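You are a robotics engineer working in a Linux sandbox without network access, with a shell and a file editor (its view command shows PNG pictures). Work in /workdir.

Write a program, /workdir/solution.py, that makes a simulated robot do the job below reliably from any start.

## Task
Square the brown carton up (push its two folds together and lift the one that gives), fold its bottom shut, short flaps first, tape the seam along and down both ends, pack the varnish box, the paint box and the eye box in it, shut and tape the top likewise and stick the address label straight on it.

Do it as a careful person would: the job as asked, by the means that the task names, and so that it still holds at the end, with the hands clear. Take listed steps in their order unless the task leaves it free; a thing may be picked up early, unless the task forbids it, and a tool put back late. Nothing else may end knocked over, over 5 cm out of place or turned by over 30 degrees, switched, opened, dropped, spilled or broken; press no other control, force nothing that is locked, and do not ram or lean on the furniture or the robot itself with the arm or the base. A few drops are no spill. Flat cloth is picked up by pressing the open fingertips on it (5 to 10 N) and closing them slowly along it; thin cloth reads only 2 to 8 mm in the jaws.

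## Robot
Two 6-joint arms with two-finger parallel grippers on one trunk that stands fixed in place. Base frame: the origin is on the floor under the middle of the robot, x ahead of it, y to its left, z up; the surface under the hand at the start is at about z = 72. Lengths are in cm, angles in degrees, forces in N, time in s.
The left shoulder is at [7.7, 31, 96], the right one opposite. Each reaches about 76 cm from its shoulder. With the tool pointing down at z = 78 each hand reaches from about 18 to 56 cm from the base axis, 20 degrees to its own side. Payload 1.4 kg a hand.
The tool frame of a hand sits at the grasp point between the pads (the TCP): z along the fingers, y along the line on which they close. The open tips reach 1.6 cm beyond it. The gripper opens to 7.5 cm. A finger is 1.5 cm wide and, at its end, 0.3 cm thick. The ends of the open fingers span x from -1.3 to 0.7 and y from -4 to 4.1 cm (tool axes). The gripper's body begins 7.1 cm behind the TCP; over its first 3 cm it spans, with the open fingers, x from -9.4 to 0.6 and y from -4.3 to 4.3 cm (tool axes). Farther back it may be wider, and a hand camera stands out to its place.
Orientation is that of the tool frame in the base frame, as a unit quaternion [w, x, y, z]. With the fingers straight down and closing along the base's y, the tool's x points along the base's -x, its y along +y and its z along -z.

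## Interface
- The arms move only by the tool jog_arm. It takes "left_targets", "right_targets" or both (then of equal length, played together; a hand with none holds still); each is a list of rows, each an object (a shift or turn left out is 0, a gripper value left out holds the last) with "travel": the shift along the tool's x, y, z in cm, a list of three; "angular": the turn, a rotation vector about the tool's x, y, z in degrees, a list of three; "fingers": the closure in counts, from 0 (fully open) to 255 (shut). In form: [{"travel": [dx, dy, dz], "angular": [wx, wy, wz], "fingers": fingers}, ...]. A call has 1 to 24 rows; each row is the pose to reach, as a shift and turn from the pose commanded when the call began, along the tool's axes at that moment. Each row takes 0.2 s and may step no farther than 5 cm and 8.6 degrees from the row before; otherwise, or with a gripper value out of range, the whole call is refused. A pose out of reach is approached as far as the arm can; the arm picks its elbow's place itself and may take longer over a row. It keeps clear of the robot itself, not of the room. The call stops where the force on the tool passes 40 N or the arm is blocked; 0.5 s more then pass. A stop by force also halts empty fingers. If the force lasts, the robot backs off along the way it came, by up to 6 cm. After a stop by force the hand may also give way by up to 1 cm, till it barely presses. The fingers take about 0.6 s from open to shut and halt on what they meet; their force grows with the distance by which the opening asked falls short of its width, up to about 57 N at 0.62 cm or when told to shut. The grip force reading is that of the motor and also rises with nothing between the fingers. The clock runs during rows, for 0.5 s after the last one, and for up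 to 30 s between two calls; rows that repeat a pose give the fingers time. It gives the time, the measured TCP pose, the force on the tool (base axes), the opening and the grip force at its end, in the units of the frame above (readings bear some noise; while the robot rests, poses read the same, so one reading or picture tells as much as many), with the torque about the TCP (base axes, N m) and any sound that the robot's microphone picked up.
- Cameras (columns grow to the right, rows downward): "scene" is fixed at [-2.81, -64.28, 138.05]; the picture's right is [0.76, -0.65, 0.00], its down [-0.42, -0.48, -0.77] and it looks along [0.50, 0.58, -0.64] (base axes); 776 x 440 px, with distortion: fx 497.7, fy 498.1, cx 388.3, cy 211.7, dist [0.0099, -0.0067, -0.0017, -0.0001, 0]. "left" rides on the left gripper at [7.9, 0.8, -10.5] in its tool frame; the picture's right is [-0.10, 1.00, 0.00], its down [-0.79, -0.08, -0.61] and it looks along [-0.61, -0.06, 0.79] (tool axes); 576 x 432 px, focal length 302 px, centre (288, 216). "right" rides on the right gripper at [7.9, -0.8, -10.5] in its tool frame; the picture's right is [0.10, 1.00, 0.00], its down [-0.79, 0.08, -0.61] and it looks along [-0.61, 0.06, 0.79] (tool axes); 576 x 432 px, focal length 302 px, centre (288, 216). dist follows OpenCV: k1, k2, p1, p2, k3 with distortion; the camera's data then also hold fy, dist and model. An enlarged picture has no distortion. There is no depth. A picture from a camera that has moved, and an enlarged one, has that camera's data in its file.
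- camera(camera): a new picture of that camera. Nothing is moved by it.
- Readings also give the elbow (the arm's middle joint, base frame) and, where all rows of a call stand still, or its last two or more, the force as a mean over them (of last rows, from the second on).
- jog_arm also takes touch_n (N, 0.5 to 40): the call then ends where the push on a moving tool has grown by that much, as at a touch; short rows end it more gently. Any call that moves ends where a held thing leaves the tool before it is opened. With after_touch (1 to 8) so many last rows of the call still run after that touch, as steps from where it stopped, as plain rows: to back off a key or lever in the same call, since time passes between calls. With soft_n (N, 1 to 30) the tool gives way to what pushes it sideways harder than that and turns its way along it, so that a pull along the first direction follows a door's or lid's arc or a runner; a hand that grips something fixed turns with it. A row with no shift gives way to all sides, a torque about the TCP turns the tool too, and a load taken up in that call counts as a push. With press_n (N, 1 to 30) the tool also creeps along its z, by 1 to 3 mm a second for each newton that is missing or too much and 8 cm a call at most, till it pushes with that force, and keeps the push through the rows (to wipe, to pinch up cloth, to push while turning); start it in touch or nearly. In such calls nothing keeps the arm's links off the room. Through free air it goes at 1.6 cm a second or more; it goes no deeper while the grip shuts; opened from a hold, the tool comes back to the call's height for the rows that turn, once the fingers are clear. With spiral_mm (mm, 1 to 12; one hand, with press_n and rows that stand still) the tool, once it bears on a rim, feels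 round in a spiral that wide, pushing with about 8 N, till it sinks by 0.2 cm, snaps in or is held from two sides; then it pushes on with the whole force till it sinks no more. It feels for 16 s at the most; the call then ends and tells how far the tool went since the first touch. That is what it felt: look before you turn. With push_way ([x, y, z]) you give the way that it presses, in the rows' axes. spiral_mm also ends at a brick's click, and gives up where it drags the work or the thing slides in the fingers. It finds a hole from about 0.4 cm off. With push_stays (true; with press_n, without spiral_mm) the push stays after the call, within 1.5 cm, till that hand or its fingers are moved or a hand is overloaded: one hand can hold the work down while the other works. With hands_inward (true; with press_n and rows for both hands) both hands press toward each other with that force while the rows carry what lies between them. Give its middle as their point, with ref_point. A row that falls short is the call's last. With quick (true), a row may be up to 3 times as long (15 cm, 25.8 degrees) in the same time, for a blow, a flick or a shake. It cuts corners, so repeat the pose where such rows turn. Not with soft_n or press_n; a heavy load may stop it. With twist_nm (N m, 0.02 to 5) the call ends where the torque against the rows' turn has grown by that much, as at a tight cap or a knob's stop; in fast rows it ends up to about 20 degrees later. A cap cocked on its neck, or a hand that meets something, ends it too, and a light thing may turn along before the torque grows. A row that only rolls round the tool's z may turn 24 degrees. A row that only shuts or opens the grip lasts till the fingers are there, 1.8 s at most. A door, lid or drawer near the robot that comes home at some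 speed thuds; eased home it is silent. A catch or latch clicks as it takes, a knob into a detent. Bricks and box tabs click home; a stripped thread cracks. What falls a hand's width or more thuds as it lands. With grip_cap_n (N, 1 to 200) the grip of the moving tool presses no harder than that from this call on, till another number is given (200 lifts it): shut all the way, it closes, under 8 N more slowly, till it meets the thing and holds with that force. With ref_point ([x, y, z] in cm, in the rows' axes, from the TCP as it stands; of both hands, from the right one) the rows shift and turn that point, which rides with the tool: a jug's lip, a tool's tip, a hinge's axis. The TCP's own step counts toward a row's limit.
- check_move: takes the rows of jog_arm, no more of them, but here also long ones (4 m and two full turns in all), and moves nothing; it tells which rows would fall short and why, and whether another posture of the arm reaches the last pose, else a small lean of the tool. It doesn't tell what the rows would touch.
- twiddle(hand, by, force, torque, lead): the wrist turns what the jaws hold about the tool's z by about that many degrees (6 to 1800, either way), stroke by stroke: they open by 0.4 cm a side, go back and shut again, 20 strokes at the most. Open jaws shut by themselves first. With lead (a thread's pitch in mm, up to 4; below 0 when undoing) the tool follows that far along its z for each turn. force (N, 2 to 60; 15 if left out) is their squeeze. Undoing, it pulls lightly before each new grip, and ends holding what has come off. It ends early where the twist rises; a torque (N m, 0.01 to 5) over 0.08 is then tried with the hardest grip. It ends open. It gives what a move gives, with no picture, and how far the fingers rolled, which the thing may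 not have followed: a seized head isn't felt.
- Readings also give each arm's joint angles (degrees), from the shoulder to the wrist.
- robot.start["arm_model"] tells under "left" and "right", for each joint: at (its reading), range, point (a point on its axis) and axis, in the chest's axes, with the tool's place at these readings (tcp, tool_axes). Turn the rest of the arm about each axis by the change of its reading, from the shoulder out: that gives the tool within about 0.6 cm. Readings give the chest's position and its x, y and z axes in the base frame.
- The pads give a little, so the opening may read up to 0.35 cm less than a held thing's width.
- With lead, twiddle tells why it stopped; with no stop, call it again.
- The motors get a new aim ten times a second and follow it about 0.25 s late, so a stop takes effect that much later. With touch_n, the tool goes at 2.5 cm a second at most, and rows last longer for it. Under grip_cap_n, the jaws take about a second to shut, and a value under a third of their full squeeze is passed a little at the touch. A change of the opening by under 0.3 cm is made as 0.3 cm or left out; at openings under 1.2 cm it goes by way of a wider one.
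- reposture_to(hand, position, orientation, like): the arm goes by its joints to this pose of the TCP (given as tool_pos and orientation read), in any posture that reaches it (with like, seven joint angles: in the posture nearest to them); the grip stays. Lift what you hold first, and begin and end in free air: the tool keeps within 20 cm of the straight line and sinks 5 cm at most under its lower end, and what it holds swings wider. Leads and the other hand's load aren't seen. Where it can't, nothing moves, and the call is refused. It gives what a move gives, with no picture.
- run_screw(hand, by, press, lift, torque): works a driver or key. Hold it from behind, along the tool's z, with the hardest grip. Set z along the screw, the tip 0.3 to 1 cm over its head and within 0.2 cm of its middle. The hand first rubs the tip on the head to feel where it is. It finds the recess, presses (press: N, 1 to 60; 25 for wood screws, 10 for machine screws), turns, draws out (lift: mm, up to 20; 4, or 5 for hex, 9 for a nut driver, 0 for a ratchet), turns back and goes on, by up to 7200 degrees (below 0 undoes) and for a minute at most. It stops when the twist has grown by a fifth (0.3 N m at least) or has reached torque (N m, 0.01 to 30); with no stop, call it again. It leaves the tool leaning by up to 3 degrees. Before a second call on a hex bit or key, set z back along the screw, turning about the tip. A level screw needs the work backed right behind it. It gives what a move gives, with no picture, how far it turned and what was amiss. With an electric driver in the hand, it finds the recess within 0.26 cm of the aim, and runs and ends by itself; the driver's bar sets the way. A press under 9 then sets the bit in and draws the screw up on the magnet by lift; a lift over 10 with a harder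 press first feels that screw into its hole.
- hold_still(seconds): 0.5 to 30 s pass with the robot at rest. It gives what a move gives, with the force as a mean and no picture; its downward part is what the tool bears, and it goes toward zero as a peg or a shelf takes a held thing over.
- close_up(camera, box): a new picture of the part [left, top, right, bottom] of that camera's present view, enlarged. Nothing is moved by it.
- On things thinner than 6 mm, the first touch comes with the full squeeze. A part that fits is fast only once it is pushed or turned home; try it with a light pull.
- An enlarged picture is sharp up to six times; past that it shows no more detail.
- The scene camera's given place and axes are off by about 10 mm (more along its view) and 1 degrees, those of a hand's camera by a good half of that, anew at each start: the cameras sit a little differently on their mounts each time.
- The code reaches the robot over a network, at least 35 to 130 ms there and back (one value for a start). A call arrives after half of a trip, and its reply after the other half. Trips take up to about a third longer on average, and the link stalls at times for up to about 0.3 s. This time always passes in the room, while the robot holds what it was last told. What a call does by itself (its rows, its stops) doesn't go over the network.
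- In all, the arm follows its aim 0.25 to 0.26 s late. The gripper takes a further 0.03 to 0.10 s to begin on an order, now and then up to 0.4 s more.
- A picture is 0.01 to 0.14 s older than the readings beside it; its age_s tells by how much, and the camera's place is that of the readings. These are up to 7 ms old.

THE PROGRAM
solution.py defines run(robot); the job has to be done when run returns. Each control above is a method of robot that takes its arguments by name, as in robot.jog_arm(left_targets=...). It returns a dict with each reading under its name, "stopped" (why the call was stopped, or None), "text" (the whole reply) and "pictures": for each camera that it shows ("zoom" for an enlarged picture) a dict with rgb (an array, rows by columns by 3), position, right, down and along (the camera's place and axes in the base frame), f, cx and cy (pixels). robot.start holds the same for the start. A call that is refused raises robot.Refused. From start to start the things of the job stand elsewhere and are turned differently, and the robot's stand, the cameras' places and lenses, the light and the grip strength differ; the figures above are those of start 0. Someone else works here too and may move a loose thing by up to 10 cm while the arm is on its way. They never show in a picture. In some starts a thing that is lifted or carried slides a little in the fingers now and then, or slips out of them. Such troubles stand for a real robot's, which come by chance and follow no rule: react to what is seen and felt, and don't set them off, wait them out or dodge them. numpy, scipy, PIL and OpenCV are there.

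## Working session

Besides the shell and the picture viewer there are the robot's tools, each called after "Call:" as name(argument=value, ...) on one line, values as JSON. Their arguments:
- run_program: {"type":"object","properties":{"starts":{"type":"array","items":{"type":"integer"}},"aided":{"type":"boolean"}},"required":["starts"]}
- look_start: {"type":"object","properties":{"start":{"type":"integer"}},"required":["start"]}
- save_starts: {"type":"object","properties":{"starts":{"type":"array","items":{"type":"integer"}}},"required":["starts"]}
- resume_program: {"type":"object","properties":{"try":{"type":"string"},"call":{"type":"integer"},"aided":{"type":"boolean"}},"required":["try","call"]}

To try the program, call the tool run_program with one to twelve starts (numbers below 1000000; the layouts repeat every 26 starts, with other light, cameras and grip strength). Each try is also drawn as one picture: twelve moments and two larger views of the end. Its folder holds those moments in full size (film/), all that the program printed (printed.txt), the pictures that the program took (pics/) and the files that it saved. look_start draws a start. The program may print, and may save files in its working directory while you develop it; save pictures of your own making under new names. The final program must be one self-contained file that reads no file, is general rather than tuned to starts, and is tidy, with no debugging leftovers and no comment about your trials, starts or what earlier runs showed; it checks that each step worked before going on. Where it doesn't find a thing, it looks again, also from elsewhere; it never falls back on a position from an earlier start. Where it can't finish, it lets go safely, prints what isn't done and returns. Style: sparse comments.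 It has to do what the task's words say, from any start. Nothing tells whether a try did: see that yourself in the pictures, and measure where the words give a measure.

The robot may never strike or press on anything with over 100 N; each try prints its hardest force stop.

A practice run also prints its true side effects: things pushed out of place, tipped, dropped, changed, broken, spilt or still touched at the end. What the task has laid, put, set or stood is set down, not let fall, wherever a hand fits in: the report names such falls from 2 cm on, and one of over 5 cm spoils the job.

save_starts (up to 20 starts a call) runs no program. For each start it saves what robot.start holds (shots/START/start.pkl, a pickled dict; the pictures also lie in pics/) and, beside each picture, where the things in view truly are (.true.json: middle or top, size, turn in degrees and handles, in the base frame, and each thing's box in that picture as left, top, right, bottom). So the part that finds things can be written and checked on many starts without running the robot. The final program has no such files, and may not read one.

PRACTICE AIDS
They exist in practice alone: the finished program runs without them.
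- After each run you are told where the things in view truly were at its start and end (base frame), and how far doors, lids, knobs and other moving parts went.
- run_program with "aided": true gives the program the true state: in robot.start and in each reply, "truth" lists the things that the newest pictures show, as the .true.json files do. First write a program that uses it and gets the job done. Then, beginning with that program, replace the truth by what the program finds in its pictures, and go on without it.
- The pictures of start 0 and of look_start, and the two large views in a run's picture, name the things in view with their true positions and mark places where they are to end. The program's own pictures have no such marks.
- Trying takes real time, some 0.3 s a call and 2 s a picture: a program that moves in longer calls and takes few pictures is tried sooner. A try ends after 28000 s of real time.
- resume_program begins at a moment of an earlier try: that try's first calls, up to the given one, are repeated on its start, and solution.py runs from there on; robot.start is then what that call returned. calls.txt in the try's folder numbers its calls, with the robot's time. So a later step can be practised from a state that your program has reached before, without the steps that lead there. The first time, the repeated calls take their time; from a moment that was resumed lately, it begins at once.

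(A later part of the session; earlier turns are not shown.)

```bash
cd /workdir && cat src/a_kin.py src/b_plan.py src/c_rig.py
```

```text
import math
from dataclasses import dataclass, replace

import cv2
import numpy as np
from scipy.sparse import coo_matrix
from scipy.sparse.csgraph import connected_components
from scipy.spatial.transform import Rotation

X, Y, Z = EYE = np.eye(3)
HANDS = ('left', 'right')
SIDE = dict(left=1.0, right=-1.0)
OTHER = dict(left='right', right='left', near='far', far='near')
TABLE = 72.0


class Halt(Exception):
    """A step cannot be finished."""


# ---------------------------------------------------------------- geometry

def vec(*parts):
    return np.stack(np.broadcast_arrays(*parts), -1).astype(float)


def norm(v):
    return np.linalg.norm(v, axis=-1)


def unit(v):
    return np.asarray(v, float) / norm(v)[..., None]


def sin(deg):
    return np.sin(np.radians(deg))


def cos(deg):
    return np.cos(np.radians(deg))


def angle(y, x):
    return np.degrees(np.arctan2(y, x))


def wrap(deg, period=360):
    return (deg + period / 2) % period - period / 2


def heading(v):
    return angle(v[..., 1], v[..., 0])


def rot(axis, deg):
    K, deg = np.cross(EYE, unit(axis)), np.asarray(deg, float)[..., None, None]
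    return EYE + sin(deg) * K + (1 - cos(deg)) * (K @ K)


def pose(p=(0, 0, 0), R=EYE):
    p = np.asarray(p, float)
    T = np.zeros(np.broadcast_shapes(p.shape[:-1], R.shape[:-2]) + (4, 4))
    T[..., :3, :3], T[..., :3, 3], T[..., 3, 3] = R, p, 1
    return T


def spin(axis, deg):
    return pose(R=rot(axis, deg))


def motion(x):
    return pose(x[..., :3], Rotation.from_rotvec(x[..., 3:6], degrees=True).as_matrix())


def flat(x, y, yaw, z=TABLE):
    return pose(vec(x, y, z), rot(Z, yaw))


def axes(z, x):
    z = unit(z)
    x = unit(x - (x * z).sum(-1, keepdims=True) * z)
    return np.stack(np.broadcast_arrays(x, np.cross(z, x), z), -1)


def inv(T):
    R = np.swapaxes(T[..., :3, :3], -1, -2)
    return pose(-(R @ T[..., :3, 3:])[..., 0], R)


def apply(T, P):
    """One pose on many points, or many poses on one point."""
    return (T[..., :3, :3] @ np.asarray(P, float)[..., None])[..., 0] + T[..., :3, 3]


def shifted(T, d):
    return pose(T[..., :3, 3] + d, T[..., :3, :3])


def turn_vector(R):
    return Rotation.from_matrix(R).as_rotvec(degrees=True)


def apart(A, B):
    c = ((A[..., :3, :3] * B[..., :3, :3]).sum((-1, -2)) - 1) / 2
    return norm(A[..., :3, 3] - B[..., :3, 3]), np.degrees(np.arccos(np.clip(c, -1, 1)))


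def blend(A, B, t):
    w = np.radians(turn_vector(A[:3, :3].T @ B[:3, :3]))
    return pose(A[:3, 3] + t * (B[:3, 3] - A[:3, 3]), A[:3, :3] @ cv2.Rodrigues(w * t)[0])


def grid(*ranges):
    return [m.ravel() for m in np.meshgrid(*ranges, indexing='ij')]


# -------------------------------------------------------------- kinematics

LOW = vec(-148, -88, 2, -88, 2, -118)
HIGH = vec(173, 118, 175, 88, 178, 118)
HAND0 = np.array([[0, 0, 1.0], [0, 1, 0], [-1, 0, 0]])
WRIST_TO_TCP = vec(4.4, 0, 16.63)
UPPER, FORE = 26.4, math.hypot(24.5, 6)
TIP = vec(0, 0, 1.6)
DOWN = np.diag([-1.0, 1, -1])
SHOULDER = {h: vec(6, 30 * SIDE[h], 96) for h in HANDS}
ERRORS = {}  # by hand: the arm's true base pose and its joints' zero offsets


def tip_at(p, R, point=TIP):
    return pose(p - R @ point, R)


def ideal_chain(hand, q):
    """The TCP pose, and a point on each joint's axis with its direction, as the robot reckons them."""
    s = SIDE[hand]
    a, b, c, d, e, f = np.moveaxis(q, -1, 0)
    R1 = rot(Z, -s * a)
    p1 = SHOULDER[hand] + 0 * R1[..., 0]
    p2 = p1 + 2 * R1[..., 0]
    p3 = p2 + R1 @ rot(Y, b) @ Z * UPPER
    p4 = p3 + R1 @ rot(Y, b + c - 90) @ vec(24.5, 0, 6)
    R4 = R1 @ rot(Y, b + c + d - 90)
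    p5 = p4 + 7.4 * R4[..., 0]
    R = R4 @ rot(Z, s * (e - 90)) @ rot(X, -s * f) @ HAND0
    ways = [-s * R1[..., 2], R1[..., 1], R1[..., 1], R1[..., 1], s * R4[..., 2], -s * R[..., 2]]
    return pose(p5 + R @ WRIST_TO_TCP, R), np.stack([p1, p2, p3, p4, p5, p5], -2), np.stack(ways, -2)


def ideal_inverse(hand, T):
    """Joint angles, and how much farther the arm could stretch."""
    s = SIDE[hand]
    w = apply(T, -WRIST_TO_TCP) - SHOULDER[hand]
    yaw = heading(w)
    M = rot(Z, -yaw) @ T[..., :3, :3] @ HAND0.T
    pitch, roll = angle(-M[..., 2, 0], M[..., 0, 0]), angle(-M[..., 1, 2], M[..., 1, 1])
    side = np.degrees(np.arcsin(np.clip(M[..., 1, 0], -1, 1)))
    r, h = norm(w[..., :2]) - 2 - 7.4 * cos(pitch), w[..., 2] + 7.4 * sin(pitch)
    d = np.hypot(r, h)
    bend = np.degrees(np.arccos(np.clip((d * d - UPPER ** 2 - FORE ** 2) / (2 * UPPER * FORE), -1, 1)))
    q2, q3 = angle(r, h) - angle(FORE * sin(bend), UPPER + FORE * cos(bend)), bend + angle(6, 24.5)
    return vec(-s * yaw, q2, q3, pitch - q2 - q3 + 90, 90 + s * side, -s * roll), UPPER + FORE - 0.3 - d


def chain(hand, q):
    """Like ideal_chain, but where the calibrated arm truly is."""
    base, zero = ERRORS[hand]
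    T, at, ways = ideal_chain(hand, q + zero)
    return base @ T, apply(base, at), ways @ base[:3, :3].T


def forward(hand, q):
    return chain(hand, q)[0]


def inverse(hand, T):
    """Motor angles, and their least distance from a limit (negative: out of reach)."""
    base, zero = ERRORS[hand]
    q, slack = ideal_inverse(hand, inv(base) @ T)
    q = q - zero
    return q, np.minimum(np.minimum(q - LOW, HIGH - q).min(-1), slack * 8)


def leverage(hand, q, point):
    """Joint torques (N m) per newton at a point given in the tool frame."""
    T, at, ways = chain(hand, q)
    return np.cross(ways, apply(T, point) - at) / 100


# --------------------------------------------------------------- clearance

OUT_OF_REACH = 200


def block(T, size, radius=0.0):
    """An obstacle: a box round the origin of T, grown by a radius."""
    return inv(T), vec(*size) / 2, radius


def rod_block(a, b, radius):
    return block(pose((a + b) / 2, axes(b - a + 1e-6, vec(1, 0.37, 0.21))), (0, 0, norm(b - a)), radius)


def beads(rods):
    """Balls (x, y, z, radius) strung along rods."""
    return np.concatenate([np.linspace([*a, r], [*b, r], math.ceil(norm(b - a) / max(1.4, 1.2 * r)) + 1) for a, b, r in rods])


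def finger_rods(gap):
    return [(vec(x0, s * (gap / 2 + y0), z0), vec(x1, s * (gap / 2 + y1), z1), r) for s in (-1, 1) for x0, y0, z0, x1, y1, z1, r in
            ((0.2, 0.1, 1.3, 0.2, 1.0, -6.5, 0.45), (-0.8, 0.1, 1.3, -4.4, 0.7, -3.4, 0.45), (-4.4, 0.6, -3.6, -8.8, 0.8, -6.2, 0.7))]


BODY_RODS = [(vec(x, -3.1, -8.4), vec(x, 3.1, -8.4), 1.6) for x in (-0.9, -4.4, -8.2)] + [
    (vec(-4.4, 0, -11.5), vec(-4.4, 0, -16.6), 3.6), (vec(-1, 0, -13), vec(7, 0, -13), 0.9), (vec(8.6, 0, -11.2), vec(8.6, 0, -12.2), 1.8)]
ROOM = [block(pose(vec(50, 0, TABLE - 20)), (200, 300, 40)), rod_block(vec(-5, 0, 90), vec(0, 0, 150), 5)]
STAND = [block(pose(vec(-7, 0, 88.5)), (40, 84, 4), 4)]


def link_rods(hand, at, ways):
    """Upper arm, forearm, wrist and its motor."""
    p2, p3, p4, p5 = (at[..., i, :] for i in (1, 2, 3, 4))
    up, out = np.cross(unit(p4 - p3), ways[..., 2, :]), SIDE[hand] * ways[..., 4, :]
    return [(p2 + (p3 - p2) * 0.4, p3, 4.6), (p3 + 5.5 * up, p4, 4.0), (p4, p5, 3.6), (p5, p5 + 6 * out, 3.4)]


def arm_blocks(hand, q, gap, load=()):
    T, at, ways = chain(hand, q)
    rods = [(apply(T, a), apply(T, b), r) for a, b, r in finger_rods(gap) + BODY_RODS + list(load)]
    return [rod_block(a, b, r + 1.5) for a, b, r in rods + link_rods(hand, at, ways)]


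def distance(points, radii, blocks):
    """The least gap between each set of balls and the blocks."""
    P = points.reshape(-1, 3).astype(np.float32).T
    low, high = P.min(1), P.max(1)
    least = np.full(P.shape[1], 10, np.float32)
    for T, half, radius in blocks:
        if (np.abs(apply(T, (low + high) / 2)) - np.abs(T[:3, :3]) @ (high - low) / 2 - half).max() > 10 + radius:
            continue
        d = np.abs(T[:3, :3].astype(np.float32) @ P + T[:3, 3:].astype(np.float32)) - half[:, None].astype(np.float32)
        least = np.minimum(least, np.sqrt((np.maximum(d, 0) ** 2).sum(0)) + np.minimum(d.max(0), 0) - np.float32(radius))
    return (least.reshape(points.shape[:-1]) - radii).min(-1)


def clearance(hand, q, gap, avoid, work=(), load=()):
    """How far the arm stays from `avoid`, and all but its fingers and their load from `work` and the room."""
    ends, body = beads(finger_rods(gap) + list(load)), beads(BODY_RODS)
    tool, n = np.concatenate([ends, body]), len(ends)

    def balls(T, at, ways):
        links = [(a + t * (b - a), r) for (a, b, r), count in zip(link_rods(hand, at, ways), (4, 6, 3, 3)) for t in np.linspace(0, 1, count)][::-1]
        points = tool[:, :3] @ np.swapaxes(T[..., :3, :3], -1, -2) + T[..., None, :3, 3]
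        return np.concatenate([points, np.stack([p for p, _ in links], -2)], -2), np.r_[tool[:, 3], [r for _, r in links]]

    # The robot guards its own body by its uncalibrated model.
    T, at, ways = ideal_chain(hand, q)
    points, radii = balls(T, at, ways)
    upper, camera = unit(at[..., 2, :] - at[..., 1, :]), points[..., len(tool) - 1, :] - at[..., 1, :]
    own = np.minimum(norm(camera - upper * np.clip((camera * upper).sum(-1, keepdims=True), -5, UPPER)) - 7, distance(points[..., :-4, :], radii[:-4], STAND))
    points, radii = balls(*chain(hand, q))
    return np.min([distance(points[..., n:, :], radii[n:], [*avoid, *work, *ROOM]), distance(points[..., :n, :], radii[:n], avoid), 4 * own], 0)


def strain(hand, poses):
    """Joint angles for sets of poses, and a cost of each set that grows toward the limits of reach."""
    q, room = inverse(hand, poses)
    room = room.min(-1)
    return q, (np.maximum(8 - room, 0) / 3) ** 2 + OUT_OF_REACH * (room < 0.5)


def crowding(room, margin):
    return 2 * np.maximum(margin - room, 0) ** 2 + 20 * np.maximum(0.3 - room, 0)


def best_path(paths, cost, gap, avoid, work=(), load=(), margin=2.5):
    """Of the candidate paths (by hand, N x M poses), the one that best joins low cost with reach and clearance, and its score."""
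    solved = {h: strain(h, poses) for h, poses in paths.items()}
    score = cost + sum(more for _, more in solved.values())
    best, least = 0, np.inf
    order = np.argsort(score)
    for first in range(0, min(len(order), 3000), 100):
        batch = order[first:first + 100]
        if score[batch[0]] >= least:
            break
        total = score[batch] + sum(crowding(clearance(h, q[batch], gap, avoid, work, load).min(1), margin) for h, (q, _) in solved.items())
        if total.min() < least:
            best, least = batch[total.argmin()], total.min()
    return best, least


def swept(hand, poses, gap=0.0, load=()):
    return [b for q in inverse(hand, np.array(poses))[0] for b in arm_blocks(hand, q, gap, load)]


def leanings(tilts, step=30, roll_step=20):
    """Tool orientations that lean from straight down."""
    tilt, way, roll = grid(tilts, np.arange(0, 360, step), np.arange(0, 360, roll_step))
    keep = (tilt > 0) | (way == 0)
    return (rot(Z, way) @ rot(Y, -tilt) @ rot(Z, roll - way) @ DOWN)[keep]


def joint_steps(a, b):
    return np.max(np.abs(b - a) / (4.5, 4.5, 4.5, 7, 7, 9), -1)


def route(hand, start, goal, gap, avoid, load, least_x, margin=3.5):
    """Joint angles to pass on the way from start to goal."""
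    rng = np.random.default_rng(0)
    t = np.linspace(0, 1, 13)[:, None]
    avoid = [*avoid, *ROOM]
    tight = clearance(hand, np.array([start, goal]), gap, avoid, load=load) - 0.3
    ends = forward(hand, np.array([start, goal]))
    best, least = None, np.inf
    for stops, count in ((0, 1), (1, 120), (2, 150), (2, 150), (3, 150)):
        along = np.sort(rng.uniform(0, 1, (count, stops, 1)), 1)
        T = forward(hand, start + along * (goal - start) + rng.normal(size=(count, stops, 6)) * rng.uniform(0, 25, (count, 1, 1)))
        via = inverse(hand, shifted(T, rng.uniform(0, 16, (count, stops, 1)) * Z))[0]
        via = np.clip(via, LOW + (5, 5, 28, 5, 5, 5), HIGH - 5)
        ways = np.concatenate([np.tile(start, (count, 1, 1)), via, np.tile(goal, (count, 1, 1))], 1)
        q = (ways[:, :-1, None] * (1 - t) + ways[:, 1:, None] * t).reshape(count, -1, 6)
        T = forward(hand, q)
        d, a = apart(T[:, :, None], ends)
        need = np.minimum(margin, (tight + 0.25 * (d + a / 8)).min(-1))
        short = np.maximum(need - clearance(hand, q, gap, avoid, load=load), 0).max(1)
        cost = joint_steps(ways[:, :-1], ways[:, 1:]).sum(1) + 40 * short + 3 * np.maximum(min(least_x, *ends[:, 0, 3]) - T[..., 0, 3].min(1), 0)
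        if cost.min() < least:
            best, least, lack = ways[cost.argmin()], cost.min(), short[cost.argmin()]
        if lack < 0.3:
            break
    return best, lack


# ------------------------------------------------------------------ motion

STIFFNESS = np.radians(vec(80, 80, 80, 10, 10, 10))
NO_FORCE = np.zeros(3)


def carried(rods, grip):
    return [(*apply(inv(grip), [a, b]), r) for a, b, r in rods]


class Arm:
    """One arm. Its soft joints are commanded ahead by their friction and by the load they are to bear."""

    def __init__(self, hand, reading):
        self.hand = hand
        self.empty()
        self.read(reading)
        self.restart()

    def empty(self):
        self.held, self.load, self.weight = None, [], 0.0
        self.point = self.weight_at = TIP

    def take(self, thing, grip):
        """Note that the hand holds a thing, with this pose in the thing's frame."""
        self.held, self.grip, self.weight = thing, grip, thing.weight
        self.load = carried(thing.rods, grip)
        self.weight_at = (self.load[0][0] + self.load[0][1]) / 2

    def check_hold(self):
        thing = self.held
        if thing and self.gap < thing.width - 0.9:
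            self.empty()
            raise Halt(f'the {thing.name} has slipped out of the fingers')

    def read(self, reading):
        h = self.hand
        self.reported = pose(reading[h + '_tool_pos'], Rotation.from_quat(reading[h + '_orientation'], scalar_first=True).as_matrix())
        self.angles = ideal_inverse(h, self.reported)[0]
        self.gap = reading[h + '_finger_gap']

    def restart(self, trailing=False):
        """Go on from where the arm is. After a stop, its command lies there too; after falling short, a little ahead."""
        self.q, self.sent = self.angles, self.angles + (self.lead(self.angles) if trailing else 0)
        self.force, self.drag = NO_FORCE, np.zeros(6)

    @property
    def at(self):
        return forward(self.hand, self.angles)

    @property
    def aim(self):
        return forward(self.hand, self.q)

    @property
    def tip(self):
        return apply(self.at, self.point)

    def lead(self, q):
        reach = norm((chain(self.hand, q)[1][4] - SHOULDER[self.hand])[:2])
        friction = vec(0.25, 0.02 * reach, 0.62, 0.5, 0.38, 0.36)
        return friction * self.drag + vec(0, 0.05, -0.2, 0, 0, 0) + leverage(self.hand, q, self.weight_at) @ Z * self.weight / STIFFNESS

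    def command(self, T, force):
        q, room = inverse(self.hand, T)
        if room < -1.5:
            raise Halt(f'the {self.hand} hand cannot reach its work')
        self.drag = np.clip(self.drag + (q - self.q) / 0.12, -1, 1)
        self.q, self.force = q, force
        q = np.clip(q + self.lead(q) + leverage(self.hand, q, self.point) @ force / STIFFNESS, LOW + 0.3, HIGH - 0.3)
        q[2] = max(q[2], 26)
        return q

    def felt(self):
        """The force that the work point exerts, from how far the joints are held back."""
        lag = self.sent - self.angles - self.lead(self.angles)
        return np.linalg.lstsq(leverage(self.hand, self.angles, self.point) / STIFFNESS[:, None], lag, rcond=None)[0]


class Rig:
    def __init__(self, robot):
        self.robot = robot
        ERRORS.update({h: (pose(), np.zeros(6)) for h in HANDS})
        self.arms = {h: Arm(h, robot.start) for h in HANDS}
        self.left, self.right = self.arms['left'], self.arms['right']
        self.edge, self.side = 20, 45

    def call(self, name, **args):
        try:
            reply = getattr(self.robot, name)(**args)
        except self.robot.Refused as why:
            raise Halt(f'the robot refused: {why}') from why
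        if 'left_tool_pos' in reply:
            for arm in self.arms.values():
                arm.read(reply)
        return reply

    def follow(self, paths, gaps=None, **options):
        """Play equally long lists of (pose, force), a row each. True if nothing stopped them."""
        rows = {h: [self.arms[h].sent] for h in paths}
        for steps in zip(*paths.values()):
            goal = {h: self.arms[h].command(*step) for h, step in zip(paths, steps)}
            spans = [apart(forward(h, rows[h][-1]), forward(h, goal[h])) for h in paths]
            parts = max(1, *(math.ceil(max(d / 4.3, a / 7.6)) for d, a in spans))
            for h in paths:
                rows[h] += list(np.linspace(rows[h][-1], goal[h], parts + 1)[1:])
        for first in range(1, len(next(iter(rows.values()))), 24):
            args = dict(options)
            for h in paths:
                arm, poses = self.arms[h], ideal_chain(h, np.array(rows[h][first - 1:first + 24]))[0]
                grip = {'fingers': int(round(255 * (1 - gaps[h] / 7.5)))} if gaps and h in gaps else {}
                args[h + '_targets'] = [dict(travel=D[:3, 3].tolist(), angular=turn_vector(D[:3, :3]).tolist(), **grip)
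                                        for D in inv(poses[0]) @ poses[1:]]
                arm.sent = rows[h][:first + 24][-1]
            reply = self.call('jog_arm', **args)
            stopped = reply['stopped'] or 'out of reach' in reply['text']
            if stopped:
                for h in HANDS if reply['stopped'] else paths:
                    self.arms[h].restart(not reply['stopped'])
            for arm in self.arms.values():
                arm.check_hold()
            if stopped:
                return False
        return True

    def line(self, goals, forces=None, step=2.5, turn=6.0, rest=0, **options):
        """Straight moves, with the forces ramped along them."""
        forces = forces or {}
        count = 1
        for h, T in goals.items():
            d, a = apart(self.arms[h].aim, T)
            count = max(count, math.ceil(max(d / step, a / turn, np.linalg.norm(forces.get(h, NO_FORCE) - self.arms[h].force) / 4)))
        ts = [(i + 1) / count for i in range(count)] + [1] * rest
        return self.follow({h: [(blend(self.arms[h].aim, T, t), self.arms[h].force * (1 - t) + forces.get(h, NO_FORCE) * t) for t in ts]
                            for h, T in goals.items()}, **options)

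    def other(self, hand):
        arm = self.arms[OTHER[hand]]
        return arm_blocks(arm.hand, arm.q, arm.gap, arm.load)

    def choose(self, hand, paths, cost, gap, avoid, work=(), margin=2.5):
        best, score = best_path({hand: paths}, cost, gap, avoid, work, self.arms[hand].load, margin)
        if score >= OUT_OF_REACH:
            raise Halt(f'the {hand} hand cannot reach its work')
        return best

    def travel(self, hand, T, avoid, gap=None, pace=1.0):
        """A move through free air. What the hand holds stays over the table."""
        arm = self.arms[hand]
        way, self.lack = route(hand, arm.q, inverse(hand, T)[0], max(arm.gap, gap or 0), [*avoid, *self.other(hand)], arm.load, self.edge + 5 if arm.held else -99)
        qs = np.concatenate([np.linspace(a, b, math.ceil(joint_steps(a, b) / pace) + 2)[1:] for a, b in zip(way, way[1:])])
        if not self.follow({hand: [(P, NO_FORCE) for P in [*forward(hand, qs[:-1]), T]]}, None if gap is None else {hand: gap}):
            raise Halt(f'the {hand} hand was stopped on its way')
        if self.resync(hand):
            self.line({hand: T})

    def resync(self, hand):
        """In free air an arm rests near its aim. If it does not, its command is taken anew from where it is."""
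        arm = self.arms[hand]
        astray = lambda: norm(vec(*apart(arm.aim, arm.at)) / (1.5, 3)) > 1
        if astray():
            self.call('hold_still', seconds=0.5)
        if not astray():
            return False
        arm.restart(True)
        return True

    def grip(self, hand, gap, rows=4, **options):
        arm = self.arms[hand]
        return self.follow({hand: [(arm.aim, arm.force)] * rows}, {hand: gap}, **options)
```

```bash
cd /workdir && cat src/d_sight.py src/e_fit.py
```

```text
# ------------------------------------------------------------------- sight

def corners(low, high):
    return vec(*grid(*zip(low, high)))


def arm_hulls(hand, q, gap):
    """Point sets whose hulls cover the gripper, and those that cover the rest of the arm."""
    T, at, ways = chain(hand, q)
    finger = np.concatenate([corners((-1.5, -0.25, 1), (0.9, 0.55, 1.85)), corners((-5, -0.25, -5), (0.9, 2.9, -4)), corners((-9.5, -0.25, -7), (0.9, 2, -6))])
    gripper = [(finger + Y * gap / 2) * (1, s, 1) for s in (-1, 1)] + [corners((-10, -5.5, -10), (1.6, 5.5, -6.3))]
    rods = [(apply(T, a), apply(T, b), r) for a, b, r in BODY_RODS[3:]] + link_rods(hand, at, ways) + [(at[0] - 6 * Z, at[2], 5.0)]
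    return [apply(T, P) for P in gripper], [rod_hull(*rod) for rod in rods]


def rod_hull(a, b, radius):
    T, half, _ = rod_block(a, b, 0)
    return apply(inv(T), corners(-half - radius, half + radius))


class View:
    """A picture without distortion, the pose of its camera, where the robot hides the room, and from what depth on big things do."""

    def __init__(self, camera, picture, arms):
        self.camera, self.f, self.centre = camera, picture['f'], vec(picture['cx'], picture['cy']) - 0.5
        self.rgb = np.ascontiguousarray(picture['rgb'], np.uint8)
        if picture.get('dist') is not None:
            lens = lambda fy: np.array([[self.f, 0, self.centre[0]], [0, fy, self.centre[1]], [0, 0, 1]])
            self.rgb = cv2.undistort(self.rgb, lens(picture['fy']), np.asarray(picture['dist'], float), None, lens(self.f))
        self.reported = pose(picture['position'], Rotation.from_matrix(np.transpose([picture[k] for k in ('right', 'down', 'along')])).as_matrix())
        self.arms = {h: (arm.angles, arm.gap, arm.load) for h, arm in arms.items()}
        if camera in HANDS:
            self.mount = inv(arms[camera].reported) @ self.reported

    def place(self, mounts, screens=()):
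        given, error = mounts[self.camera]
        self.pose = self.reported @ error
        if self.camera in HANDS:
            self.q = ideal_inverse(self.camera, self.reported @ inv(given))[0]
            self.pose = forward(self.camera, self.q) @ given @ error
        hulls = [corners((-27, -42, 86), (13, 42, 90.5))]
        for h, (q, gap, load) in self.arms.items():
            gripper, rest = arm_hulls(h, q, gap)
            hulls += gripper + rest * (h != self.camera) + [rod_hull(*apply(forward(h, q), [a, b]), r) for a, b, r in load]
        self.free, self.screen = self.cover(hulls) == 0, np.full(self.rgb.shape[:2], np.inf, np.float32)
        for P in screens:
            self.screen = np.where(self.cover([P]), np.minimum(self.screen, self.project(P.mean(0))[1] + 6), self.screen)
        return self

    def project(self, P):
        d = (P - self.pose[:3, 3]) @ self.pose[:3, :3]
        return d[..., :2] / np.maximum(d[..., 2:], 0.5) * self.f + self.centre, d[..., 2]

    def cover(self, hulls):
        mask = np.zeros(self.rgb.shape[:2], np.uint8)
        for P in hulls:
            px, depth = self.project(np.concatenate([P, ((P + P[:, None]) / 2).reshape(-1, 3)]))
            if (depth > 1).any():
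                cv2.fillConvexPoly(mask, cv2.convexHull(px[depth > 1].round().astype(np.int32)), 1)
        return mask

    def sample(self, image, P):
        """The image's values at these points, and which of them are in view."""
        px, depth = self.project(P)
        size = vec(*self.free.shape[::-1]) - 1
        u, v = np.moveaxis(np.clip(px, 0, size).round().astype(int), -1, 0)
        return image[v, u], self.free[v, u] & (depth > 1) & (depth < self.screen[v, u]) & ((px >= 0) & (px <= size)).all(-1)


# ------------------------------------------------------------- calibration

ARM_SPREAD = np.repeat([1, 2.5, 1.5, 1, 0.5, 0.5], 3)
SPREAD = np.concatenate([ARM_SPREAD, ARM_SPREAD, (1, 1, 1.5, 1, 1, 1)])


def features(view):
    keep = cv2.erode(view.free.astype(np.uint8), np.ones((9, 9), np.uint8))
    points, looks = cv2.SIFT_create(1500, contrastThreshold=0.02, enable_precise_upscale=True).detectAndCompute(cv2.cvtColor(view.rgb, cv2.COLOR_RGB2GRAY), keep)
    if len(points) < 2:
        return np.tile(Z, (2, 1)), np.zeros((2, 128), np.float32)
    xy = (np.array([p.pt for p in points]) - view.centre) / view.f
    return unit(vec(*xy.T, 1)), np.sqrt(looks / looks.sum(1, keepdims=True))


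def matches(A, B, first, second, slack, ratio):
    """Features of two pictures that look alike and fit the cameras' poses A and B."""
    t, a, b = unit(A[:3, 3] - B[:3, 3]), first[0] @ A[:3, :3].T, second[0] @ B[:3, :3].T
    possible = (np.abs(unit(np.cross(t, a)) @ b.T) < slack) & (b @ t > (a @ t)[:, None] - slack)
    D = np.where(possible, 2 - 2 * first[1] @ second[1].T, 4)
    i, j, (best, next_best) = np.arange(len(D)), D.argmin(1), np.partition(D, 1, 1)[:, :2].T
    i = i[(D.argmin(0)[j] == i) & (best < ratio ** 2 * next_best) & (best < 0.3)]
    if slack > 0.05 and len(i) >= 10:
        rays = first[0][i], second[0][j[i]]
        agree = cv2.findEssentialMat(*(r[:, :2] / r[:, 2:] for r in rays), EYE, cv2.RANSAC, 0.999, 1 / 300)[1]
        i = i[:0] if agree is None else i[agree[:, 0] > 0]
    i = i[:len(i) * (len(i) >= 10)]
    return i, j[i]


def triangulate(C, rays, track, weights):
    """The points that the rays of each track meet in, and the rays' misses in pixels."""
    way, eye = np.einsum('nij,nj->ni', C[:, :3, :3], rays), C[:, :3, 3]
    across, near = EYE - way[:, :, None] * way[:, None], np.ones(len(way))
    total = coo_matrix((weights, (track, np.arange(len(way))))).tocsr()
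    for _ in range(2):
        A = (total @ (across.reshape(-1, 9) * near[:, None])).reshape(-1, 3, 3) + 1e-10 * EYE
        points = np.linalg.solve(A, (total @ (np.einsum('nij,nj->ni', across, eye) * near[:, None]))[..., None])[..., 0]
        d = np.einsum('nji,nj->ni', C[:, :3, :3], points[track] - eye)
        near = 1 / np.maximum((d * d).sum(1), 100)
    return points, (d[:, :2] / np.maximum(d[:, 2:], 5) - rays[:, :2] / rays[:, 2:]) * 300


def calibrate(views, mounts):
    """Bundle adjustment of the arms' and cameras' errors. Gives the points that were seen."""
    found = [features(v) for v in views]
    first = np.cumsum([0] + [len(rays) for rays, _ in found])
    owner, rays = np.repeat(np.arange(len(views)), np.diff(first)), np.concatenate([rays for rays, _ in found])
    reported = np.array([v.reported for v in views])

    def adopt(x):
        mounts['scene'] = None, motion(x[-6:])
        C = reported @ mounts['scene'][1]
        for h, y in zip(HANDS, x[:-6].reshape(2, -1)):
            ERRORS[h] = pose(SHOULDER[h]) @ motion(y[6:12]) @ pose(-SHOULDER[h]), y[:6]
            mounts[h] = mounts[h][0], motion(y[12:])
            own = [v.camera == h for v in views]
            C[own] = forward(h, np.array([v.q for v in views if v.camera == h])) @ mounts[h][0] @ mounts[h][1]
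        return C

    x = 0 * SPREAD
    for slack, ratio, scales in ((0.25, 0.8, (30, 20, 12, 8, 5, 3, 2)), (0.012, 0.7, (3, 2, 1.5, 1)), (0.006, 0.7, (1.5, 1, 1))):
        C = adopt(x)
        links = np.concatenate([np.array(matches(C[i], C[j], found[i], found[j], slack, ratio)) + first[[i, j], None]
                                for i in range(len(views)) for j in range(i) if norm(C[i, :3, 3] - C[j, :3, 3]) > 3], 1)
        label = connected_components(coo_matrix((np.ones(links.shape[1]), tuple(links)), (first[-1],) * 2), directed=False)[1]
        length, distinct = np.bincount(label), np.bincount(np.unique(label * 100 + owner) // 100)
        keep = ((length == distinct) & (length >= 2 + (slack < 0.05)))[label]
        if keep.sum() < 200:
            raise Halt('the cameras see too little to calibrate the arms')
        track, weights = np.unique(label[keep], return_inverse=True)[1], np.ones(keep.sum())
        for scale in scales:
            solve = lambda x: triangulate(adopt(x)[owner[keep]], rays[keep], track, weights ** (slack < 0.05))
            trust = lambda miss: (1 + (norm(miss) / scale) ** 2) ** -(1.0 + (scale < 2))
            for _ in range(3):
                weights = trust(solve(x)[1])
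            points, miss = solve(x)
            w = np.repeat(np.sqrt(np.minimum(weights, trust(miss))), 2) / scale
            J = np.stack([(solve(x + d)[1] - miss).ravel() * w * 1000 for d in np.eye(len(x)) / 1000], 1)
            x = x - np.linalg.solve(J.T @ J + np.diag(SPREAD ** -2.0), J.T @ (miss.ravel() * w) + x / SPREAD ** 2)
    plausible = np.abs(x / SPREAD).max() < 5.5
    adopt(x * plausible)
    if not plausible:
        raise Halt('the pictures do not agree with the arms')
    return points[np.bincount(track, weights) > 2.5]


# ----------------------------------------------------------- model fitting

# Log red over green, log blue over green and log brightness, against the table's grey; then their spreads.
COLOURS = dict(card=(0.21, -0.33, -0.2, 0.06, 0.09, 0.5), purple=(0.22, 0.45, -0.1, 0.12, 0.2, 0.5), salmon=(0.38, -0.17, 0.05, 0.1, 0.07, 0.4),
               teal=(-0.55, 0.03, -0.1, 0.22, 0.05, 0.5), red=(0.95, -0.15, -0.6, 0.2, 0.15, 0.5), orange=(0.45, -0.75, -0.4, 0.12, 0.2, 0.5),
               white=(0.02, -0.06, 0.5, 0.06, 0.08, 0.14), dark=(-0.04, 0.03, -1.1, 0.12, 0.12, 0.35), grey=(0, 0, -0.1, 0.06, 0.08, 0.25),
               wall=(0.07, -0.24, 0.35, 0.04, 0.08, 0.3), floor=(0.08, -0.38, -0.4, 0.04, 0.1, 0.4), green=(-0.19, -0.18, -0.1, 0.06, 0.07, 0.4),
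               blue=(-0.28, 0.17, -0.1, 0.08, 0.06, 0.4), shade=(0.3, -0.55, -1.5, 0.06, 0.1, 0.45), rust=(0.45, -0.27, -0.55, 0.07, 0.07, 0.4))
LIGHT_INSIDE = np.float32((0.07, -0.2, -1))


def tones(rgb):
    L = np.log(rgb.astype(np.float32) + 6)
    return np.stack([L[..., 0] - L[..., 1], L[..., 2] - L[..., 1], L.mean(-1)], -1)


def table_grey(views):
    points = vec(*grid(np.arange(30, 64, 1.5), np.arange(-66, 36, 1.5), [TABLE]))
    seen = np.concatenate([values[ok] for values, ok in (v.sample(tones(v.rgb), points) for v in views)])
    grey = np.median(seen, 0) * Z
    for reach in (0.2, 0.12, 0.08):
        near = seen[norm((seen - grey) * (1, 1, 0.2)) < reach]
        grey = np.median(near, 0) if len(near) > 20 else grey
    return grey.astype(np.float32)


def likeness(tone, colours, unsure=''):
    """From 1 where a pixel has one of the colours to -1 where it has another, but 0 for the unsure ones."""
    cost = {n: (((tone - np.float32(c[:3])) / np.float32(c[3:])) ** 2).sum(-1) for n, c in COLOURS.items()}
    own = np.min([cost.pop(n) for n in colours.split()], 0)
    rival = np.minimum(np.min(list(cost.values()), 0), 14)
    odds = np.clip((rival - own) / 4, -1, 1)
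    for n in unsure.split():
        odds = np.where(cost[n] <= rival, np.maximum(odds, 0), odds)
    return odds


class Patch:
    """The part of a view round some points, at about `grain` cm a pixel, ready to score outlines against."""

    def __init__(self, view, points, colours, grain):
        px, depth = view.project(points)
        self.view, self.zoom = view, max(1, round(grain * view.f / max(np.median(depth), 10)))
        size = np.array(view.free.shape[::-1])
        self.low = np.clip(px.min(0) - 6, 0, size - 4 * self.zoom).astype(int)
        self.size = np.maximum((np.minimum(px.max(0) + 6, size) - self.low) // self.zoom, 4).astype(int)
        (u0, v0), (u1, v1) = self.low, self.low + self.size * self.zoom
        shrink = lambda image: cv2.resize(image[v0:v1, u0:u1].astype(np.float32), self.size, interpolation=cv2.INTER_AREA)
        tone, free = tones(cv2.GaussianBlur(shrink(view.rgb), (0, 0), 0.6)), shrink(view.free & (view.screen > np.median(depth))) > 0.99
        self.cm = self.zoom * np.median(depth) / view.f
        self.odds = [(likeness(tone - view.grey, *c) * free).astype(np.float32) for c in colours]
        self.free, self.edges = free.astype(np.float32), []
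        for axis in (0, 1):
            step = norm(np.diff(tone, axis=axis))
            step = step / (0.02 + cv2.GaussianBlur(step, (0, 0), 2.5))
            self.edges.append((step - cv2.GaussianBlur(step, (0, 0), 5) - 0.1) * (free[1:] & free[:-1] if axis == 0 else free[:, 1:] & free[:, :-1]))

    def drawn(self, faces, ranks):
        """Maps of face numbers for N sets of faces. Faces seen from behind come first, then those seen from outside."""
        px = ((self.view.project(faces)[0] - self.low + 0.5) / self.zoom - 0.5) * 16
        facing = np.sign((np.cross(faces[:, :, 1] - faces[:, :, 0], faces[:, :, 2] - faces[:, :, 1]) * (self.view.pose[:3, 3] - faces[:, :, 0])).sum(-1))
        for polygons, order in zip(np.clip(px, -1e6, 1e6).round().astype(np.int32), np.argsort(facing * ranks, 1).tolist()):
            ids = np.zeros(self.size[::-1], np.uint8)
            for k in order:
                cv2.fillConvexPoly(ids, cv2.convexHull(polygons[k]), k + 1, cv2.LINE_8, 4)
            yield ids

    def score(self, parts):
        total = lambda image, mask: cv2.sumElems(cv2.copyTo(image, mask))[0]
        return sum(np.array([total(odds, ids) * self.cm ** 2 + 0.5 * self.cm * (total(self.edges[0], ids[1:] ^ ids[:-1]) + total(self.edges[1], ids[:, 1:] ^ ids[:, :-1]))
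                             for ids in self.drawn(*part)]) for odds, part in zip(self.odds, parts))

    def areas(self, parts):
        """How many square cm of a model are in view, and the sum of their likeness."""
        masks = [next(self.drawn(*part)) > 0 for part in parts]
        return sum(vec(self.free[m].sum(), odds[m].sum()) for m, odds in zip(masks, self.odds)) * self.cm ** 2


def fit(views, model, colours, guess, spread, grains=(0.6, 0.15), tries=300, scan=()):
    """The parameters with which a model best matches the views, the area of it in view and its mean likeness there."""
    rng = np.random.default_rng(0)
    guess, spread = np.array(guess, float), np.array(spread, float)
    best, cloud = guess, guess + spread * rng.uniform(-2, 2, (tries, len(guess)))
    for grain in grains:
        points = np.concatenate([faces.reshape(-1, 3) for faces, _ in model(cloud[:100])])
        points = np.concatenate([points + d for d in corners((-1, -1, -1), (1, 1, 1))])
        patches = [Patch(v, points, colours, grain) for v in views]

        def scores(P):
            parts = model(P)
            return sum(p.score(parts) for p in patches) - 0.5 * (((P - guess) / np.maximum(spread, 1e-9)) ** 2).sum(1)

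        for turn in range(8):
            cloud = np.concatenate([cloud, [best, guess]])
            elite = cloud[np.argsort(-scores(cloud))[:14]]
            best = elite[0]
            if turn == 3:
                for k in scan:
                    row = np.tile(best, (41, 1))
                    row[1:, k] = guess[k] + spread[k] * np.linspace(-2, 2, 40)
                    moved = row[scores(row).argmax()] - best
                    best, elite = best + moved, elite + moved
            a, b = elite[rng.integers(0, 14, (2, 70))]
            cloud = elite[rng.integers(0, 3 + 4 * (turn < 2), 70)] + rng.uniform(0.2, 0.9, (70, 1)) * (a - b)
            cloud += rng.normal(size=cloud.shape) * np.minimum(spread, 6 * grain * 0.7 ** turn * steps(model, best)) * rng.uniform(0, 0.5, (70, 1))
        cloud = best + rng.normal(size=cloud.shape) * np.minimum(spread, 0.7 * grain * steps(model, best))
    area, like = sum(p.areas(model(best[None])) for p in patches)
    return best, area, like / max(area, 1)


def steps(model, x):
    """For each parameter, the change that moves the model's outline by 1 cm."""
    moves = [norm(faces[:-1] - faces[-1]).max((1, 2)) for faces, _ in model(x + np.eye(len(x) + 1, len(x)) * 0.01)]
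    return 0.01 / np.maximum(np.max(moves, 0), 1e-6)


def showing(views, point, count):
    """The views that show the surroundings of a point best."""
    around = point + corners((-3, -3, 0), (3, 3, 2))
    worth = [v.sample(v.free, around)[1].mean() ** 2 * v.f * (v.pose[2, 3] - point[2]) / norm(v.pose[:3, 3] - point) ** 2 for v in views]
    return [views[i] for i in np.argsort(worth)[::-1][:count] if worth[i] > 0]


def locate(views, colour, height, radius, ruled_out=()):
    """The places on the table where the views agree most on a colour, the likeliest first."""
    points = vec(*np.meshgrid(np.arange(10.0, 82), np.arange(-80.0, 55), indexing='ij'), TABLE + height)
    votes, seen = np.zeros((2,) + points.shape[:2])
    for v in views:
        tone, ok = v.sample(tones(v.rgb) - v.grey, points)
        votes, seen = votes + ok * (likeness(tone, *colour) + 0.5), seen + ok
    votes = cv2.GaussianBlur(votes / (seen + 0.5) * (distance(points[:, :, None], 0, ruled_out) > 0), (0, 0), radius)
    peaks = (votes == cv2.dilate(votes, np.ones((4 * radius + 1,) * 2, np.uint8))) & (votes >= votes.max() - 0.6 * abs(votes.max()))
    return points[peaks][np.argsort(-votes[peaks])[:3]]


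# ------------------------------------------------------------------ shapes

def placed(T, faces):
    return faces @ np.swapaxes(T[:, None, :3, :3], -1, -2) + T[:, None, None, :3, 3]


def cuboid(low, high):
    return corners(low, high)[np.array([(0, 1, 3, 2), (4, 6, 7, 5), (0, 4, 5, 1), (2, 3, 7, 6), (0, 2, 6, 4), (1, 5, 7, 3)])]


def tape_roll():
    """The tape on its way to the roller, the roll, and the roll's face."""
    around, across = np.arange(0, 360, 7.5), np.tile((0.6, 5.3), 24)
    ring = 3.4 + 5.45 * cos(around), 0.8 + 5.45 * sin(around)
    return np.array([vec(np.repeat((2.6, 14.1), 24), np.repeat((-4.6, -6.25), 24), across), vec(*ring, across), vec(*ring, 5.3)])


def bound(low, high):
    return pose((vec(*low) + high) / 2), vec(*high) - low


class Thing:
    """A rigid thing, in a frame on the table under it: coloured parts to know it by, and bounds to keep off."""

    def __init__(self, name, low, high, parts=(), sign=None, yaws=None, bounds=None, **handling):
        self.name, self.low, self.high, self.sign, self.yaws = name, vec(*low), vec(*high), sign, yaws
        vars(self).update(handling)
        self.bounds = bounds or [bound(low, high)]
        self.faces, self.colours = [p[0] for p in parts], [p[1:] for p in parts]
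        self.area = sum(max(cv2.contourArea(cv2.convexHull(face[:, :2].astype(np.float32))) for face in faces) for faces in self.faces)
        self.at = self.quality = self.taken_from = self.home = self.inside = None

    def model(self, frames):
        return lambda P: [(placed(frames(P), faces), 1 + np.arange(len(faces)) / 99) for faces in self.faces]

    def blocks(self):
        return [block(self.at @ T, size) for T, size in self.bounds]

    @property
    def outline(self):
        return apply(self.at, corners(self.low, self.high))

    def gaps(self, frames, blocks):
        """How far it would stand from the blocks in each of these frames."""
        outline = vec(*grid(*(np.linspace(a, b, math.ceil((b - a) / 2.5) + 1) for a, b in zip(self.low[:2], self.high[:2])), [self.high[2] / 2]))
        return distance(apply(frames[:, None], outline), 0, blocks)

    def match(self, views, frames, guess, spread, least, share=0.4):
        P, area, like = fit(views, self.model(frames), self.colours, guess, spread)
        found = area > share * self.area and like > least
        if found:
            self.at, self.quality = frames(P[None])[0], (area, like)
        return found

    def find(self, views, others=(), lift=0.0, spot=None):
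        """Look for it all over the table. True if it was found."""
        part, (x, y, height), radius = self.sign
        frames = lambda P: flat(P[:, 0], P[:, 1], P[:, 2], TABLE + P[:, 3]) @ pose(vec(-x, -y, 0))
        least = 0.2
        for spot in locate(views, self.colours[part], height, radius, others) if spot is None else [spot]:
            shown = showing(views, spot, 7)
            if shown and self.match(shown, frames, (*spot[:2], self.yaws[0], 0), (radius / 2, radius / 2, self.yaws[1] / 2, lift), least):
                least = self.quality[1]
        return least > 0.2

    def find_any_way_up(self, views, others, lift):
        """Like find, but a box that has fallen may also lie on its edge."""
        if self.name not in BOXES or self.taken_from is None:
            return self.find(views, others, lift)
        found = [b for b in (make_box(self.name), make_box(self.name, True)) if b.find(views, others)]
        if found:
            vars(self).update(vars(max(found, key=lambda b: np.prod(b.quality))), taken_from=self.taken_from)
        return bool(found)

    def track(self, views):
        """Look for it near where it was."""
        last = self.at
        return self.match(views, lambda P: last @ flat(*P.T, 0), (0, 0, 0), (1.5, 1.5, 8), 0.25, 0.2)


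BOXES = {'varnish box': ('purple', 10.5, 4.3, 4.3), 'paint box': ('salmon rust', 9, 5, 3.2), 'eye box': ('teal', 6.2, 4, 2.8)}


def make_box(name, on_edge=False):
    colour, length, width, height = BOXES[name]
    if on_edge:
        width, height = height, width
    low, high = vec(-length / 2, -width / 2, 0), vec(length / 2, width / 2, height)
    rods = [(vec(1.5 - length / 2, 0, height / 2), vec(length / 2 - 1.5, 0, height / 2), width / 2 + 0.3)]
    return Thing(name, low, high, [(cuboid(low, high), colour, 'white wall grey floor')], (0, (0, 0, height * 0.7), 2), (0, 90),
                 width=width, opening=width + 2.4, grip_height=max(2.6, height - 1.1), squeeze=10, weight=0.5, rods=rods, top=vec(0, (0, -1, 1), height))


GUN_RODS = [(vec(3.4, 0.8, 2.9), vec(1.6, 0.4, 2.9), 2.9), (vec(-14.5, -1.7, 2.9), vec(-2.5, -1.7, 2.9), 1.9), (vec(8, -2.5, 2.9), vec(13, -4.5, 2.9), 2.6),
            *((vec(3.4 + 3 * cos(a), 0.8 + 3 * sin(a), 2.9), vec(3.4 + 3 * cos(a + 120), 0.8 + 3 * sin(a + 120), 2.9), 2.9) for a in (0, 120, 240))]


def things():
    slope = pose(vec(-9.65, 0, 0), rot(Y, 26.8))
    found = [Thing('flat carton', (-12.55, -18.1, 0), (12.55, 18.1, 1.2), [(cuboid((-12.55, -18.1, 0), (12.55, 18.1, 1.05)), 'card')], (0, (0, 0, 1), 8), (0, 50)),
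             Thing('leaflet', (-9.65, -21, 0), (9.65, 21, 26.5), [(apply(slope, cuboid((0, -21, 0), (0, 21, 29.7))[:1]), 'white', 'card wall orange shade')],
                   (0, (-3, 0, 13), 8), (0, 30), [(slope @ pose(vec(3, 0, 13)), (9, 43, 34))]),
             Thing('label feeder', (-8.3, -6, 0), (5.9, 6, 7.5), [(cuboid((-8.3, -3.8, 7.5), (3.1, 3.8, 7.5))[5:], 'white', 'grey dark'),
                                                                 (cuboid((-5, -6, 0), (5.9, 6, 7.3)), 'dark', 'white')], (1, (0, 0, 3), 4), (0, 50)),
             Thing('tape gun', (-15.35, -6.25, 0), (15.35, 6.25, 5.8), [(cuboid((-15.35, -2.8, 1), (-2.5, -0.65, 4.7)), 'red'), (tape_roll(), 'orange', 'red shade')],
                   (1, (3.4, 0.8, 3), 4), (0, 180), [bound((-15.35, -3, 0), (-2, -0.5, 4.8)), bound((-2, -4.7, 0), (8.9, 6.25, 5.8)), bound((8, -6.25, 0), (15.35, -1, 5.8))],
                   width=2.16, opening=5.5, squeeze=200, weight=5.4, rods=GUN_RODS, top=vec([3.4, 1], 0.8, 5.3)),
             *map(make_box, BOXES)]
    return {t.name: t for t in found}


def table_edges(views):
    """The x of the table's front edge and the y of its left one, by their wooden trim."""
    xs, ys = np.arange(10, 62, 0.5), np.arange(-60, 56, 0.5)
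    points = vec(*np.meshgrid(xs, ys, indexing='ij'), TABLE)
    wood, seen = np.zeros((2, len(xs), len(ys)))
    for v in views:
        tone, ok = v.sample(tones(v.rgb) - v.grey, points)
        wood, seen = wood + ok * np.clip((tone[..., 0] - tone[..., 1]) / 0.6, 0, 1), seen + ok
    wood = wood / np.maximum(seen, 1)
    front = (wood[:-3] - wood[3:])[:66, ys < 25].mean(1).argmax()
    left = (wood[:, 3:] - wood[:, :-3])[front + 6:front + 40, ys[3:] > 20].mean(0).argmax()
    return xs[front] - 0.5, 21 + left / 2


def levelling(places):
    """The motion that brings the plane through the things' feet to the table's height."""
    middle = places.mean(0)
    A = np.concatenate([vec(1, *(places - middle)[:, :2].T), np.diag([0, 12, 12])])
    rise, by_x, by_y = np.linalg.lstsq(A, np.r_[places[:, 2] - TABLE, 0, 0, 0], rcond=None)[0]
    return pose(middle) @ motion(vec(0, 0, -rise, *np.degrees([-by_y, by_x, 0]))) @ pose(-middle)


# Each wall's upper crease: its place from the middle of the tube, the way inward, and half its length.
HINGES = dict(near=(-7.7, 0, 5.1, 0, 10.5), far=(7.7, 0, 5.1, 180, 10.5), left=(0, 10.7, 4.7, -90, 7.5), right=(0, -10.7, 4.7, 90, 7.5))
FLAP = 7.5
MOST_FOLDED = dict(near=60, far=60, left=100, right=100)  # as they rest without tape
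LANE = np.concatenate([vec(0, -10.9, np.arange(-4, -0.9)), vec(0, np.arange(-9.5, 10), 0.2), vec(0, 10.9, np.arange(-1, -4.1, -1))])
TAPED = 0.2


@dataclass(frozen=True)
class Carton:
    """The opened carton. It stands on its lower flaps, or lies with its upper flaps toward the robot. Flap angles count from open."""
    x: float
    y: float
    yaw: float
    skew: float = 0.0
    near: float = 0.0
    far: float = 0.0
    left: float = 0.0
    right: float = 0.0
    lower: float = 0.0
    lying: bool = False

    @property
    def at(self):
        return flat(self.x, self.y, self.yaw)

    @property
    def middle(self):
        if self.lying:
            return self.at @ pose(vec(0, 0, 0.35 + 7.5 * cos(self.skew)), rot(Y, -90))
        return self.at @ pose(vec(0, 0, 5.3 if self.lower else 12.6))

    @property
    def closed(self):
        return replace(self, **dict.fromkeys(HINGES, 90))

    @property
    def rim(self):
        return self.middle @ pose(5.1 * Z)

    @property
    def outline(self):
        return np.concatenate([apply(T, corners(-half, half)) for name in HINGES for T, half, _ in self.panels(name)])

    def hinge(self, name):
        """A frame on a flap's crease, with x inward and z along the open flap."""
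        x, y, z, inward, _ = HINGES[name]
        return self.middle @ flat(x * cos(self.skew), y + x * sin(self.skew), inward + self.skew * (x == 0), z)

    def panels(self, name):
        """A wall and its two flaps, each as the frame of its middle, its half sizes and its rank in the drawing order."""
        H, (_, _, z, _, half) = self.hinge(name), HINGES[name]
        rank = 1 + (name not in HANDS)
        return [(H @ pose(-z * Z), vec(0, half + 0.3, z), 3),
                (H @ spin(Y, getattr(self, name)) @ pose(FLAP / 2 * Z), vec(0, half - 0.4, FLAP / 2), rank),
                (H @ pose(-2 * z * Z) @ spin(Y, -self.lower) @ pose(-FLAP / 2 * Z), vec(0, half - 0.4, FLAP / 2), rank)]

    def blocks(self, flaps=HINGES):
        return [block(T, 2 * half + 0.4 * X) for name in HINGES for k, (T, half, _) in enumerate(self.panels(name)) if k != 1 or name in flaps]

    def flap_blocks(self, but):
        return [block(T, 2 * half + 0.4 * X) for T, half, _ in (self.panels(name)[1] for name in HINGES if name != but)]

    def fitted(self, views, spreads):
        """The carton with these of its numbers fitted to the views, its mean likeness there and its area in view."""
        quad = np.array([(0, -1, -1), (0, -1, 1), (0, 1, 1), (0, 1, -1)])
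        varied = lambda values: replace(self, **{n: np.minimum(v, MOST_FOLDED.get(n, np.inf)) for n, v in zip(spreads, values)})

        def model(P):
            panels = [p for name in HINGES for p in varied(P.T).panels(name)]
            return [(np.stack([apply(T[:, None], quad * half - 0.15 * X) for T, half, _ in panels], 1), np.array([rank + k / 99 for k, (_, _, rank) in enumerate(panels)]))]

        P, area, like = fit(views, model, [('card shade', 'orange white purple teal')], [getattr(self, n) for n in spreads], list(spreads.values()), (0.7, 0.35, 0.18),
                            scan=[k for k, n in enumerate(spreads) if n in HINGES])
        return varied(P), like, area

    def tape_shown(self, views):
        """For each spot of the tape's lane, by how much it is more orange than the card beside it; zero if unseen."""
        normals = np.where(LANE[:, 2:] > 0, Z, np.sign(LANE) * Y) @ self.rim[:3, :3].T
        points = apply(self.rim, LANE[:, None, None] + vec(np.array([(-1.6, -1, 1, 1.6), (-4.2, -3.4, 3.4, 4.2)]), 0, 0))
        contrast, seen = np.zeros((2, len(LANE)))
        for view in views:
            tone, ok = view.sample(cv2.GaussianBlur(tones(view.rgb) - view.grey, (0, 0), 1), points)
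            worth = ok.all((1, 2)) * np.maximum((unit(view.pose[:3, 3] - points[:, 0, 0]) * normals).sum(1) - 0.15, 0) ** 2
            warmth = tone[..., 0] - tone[..., 1]
            on, beside = np.median(warmth, 2).T
            contrast, seen = contrast + worth * (on - beside) * (likeness(tone[:, 0], 'orange', 'card shade').mean(1) > 0), seen + worth
        return contrast / np.maximum(seen, 1e-6)
```

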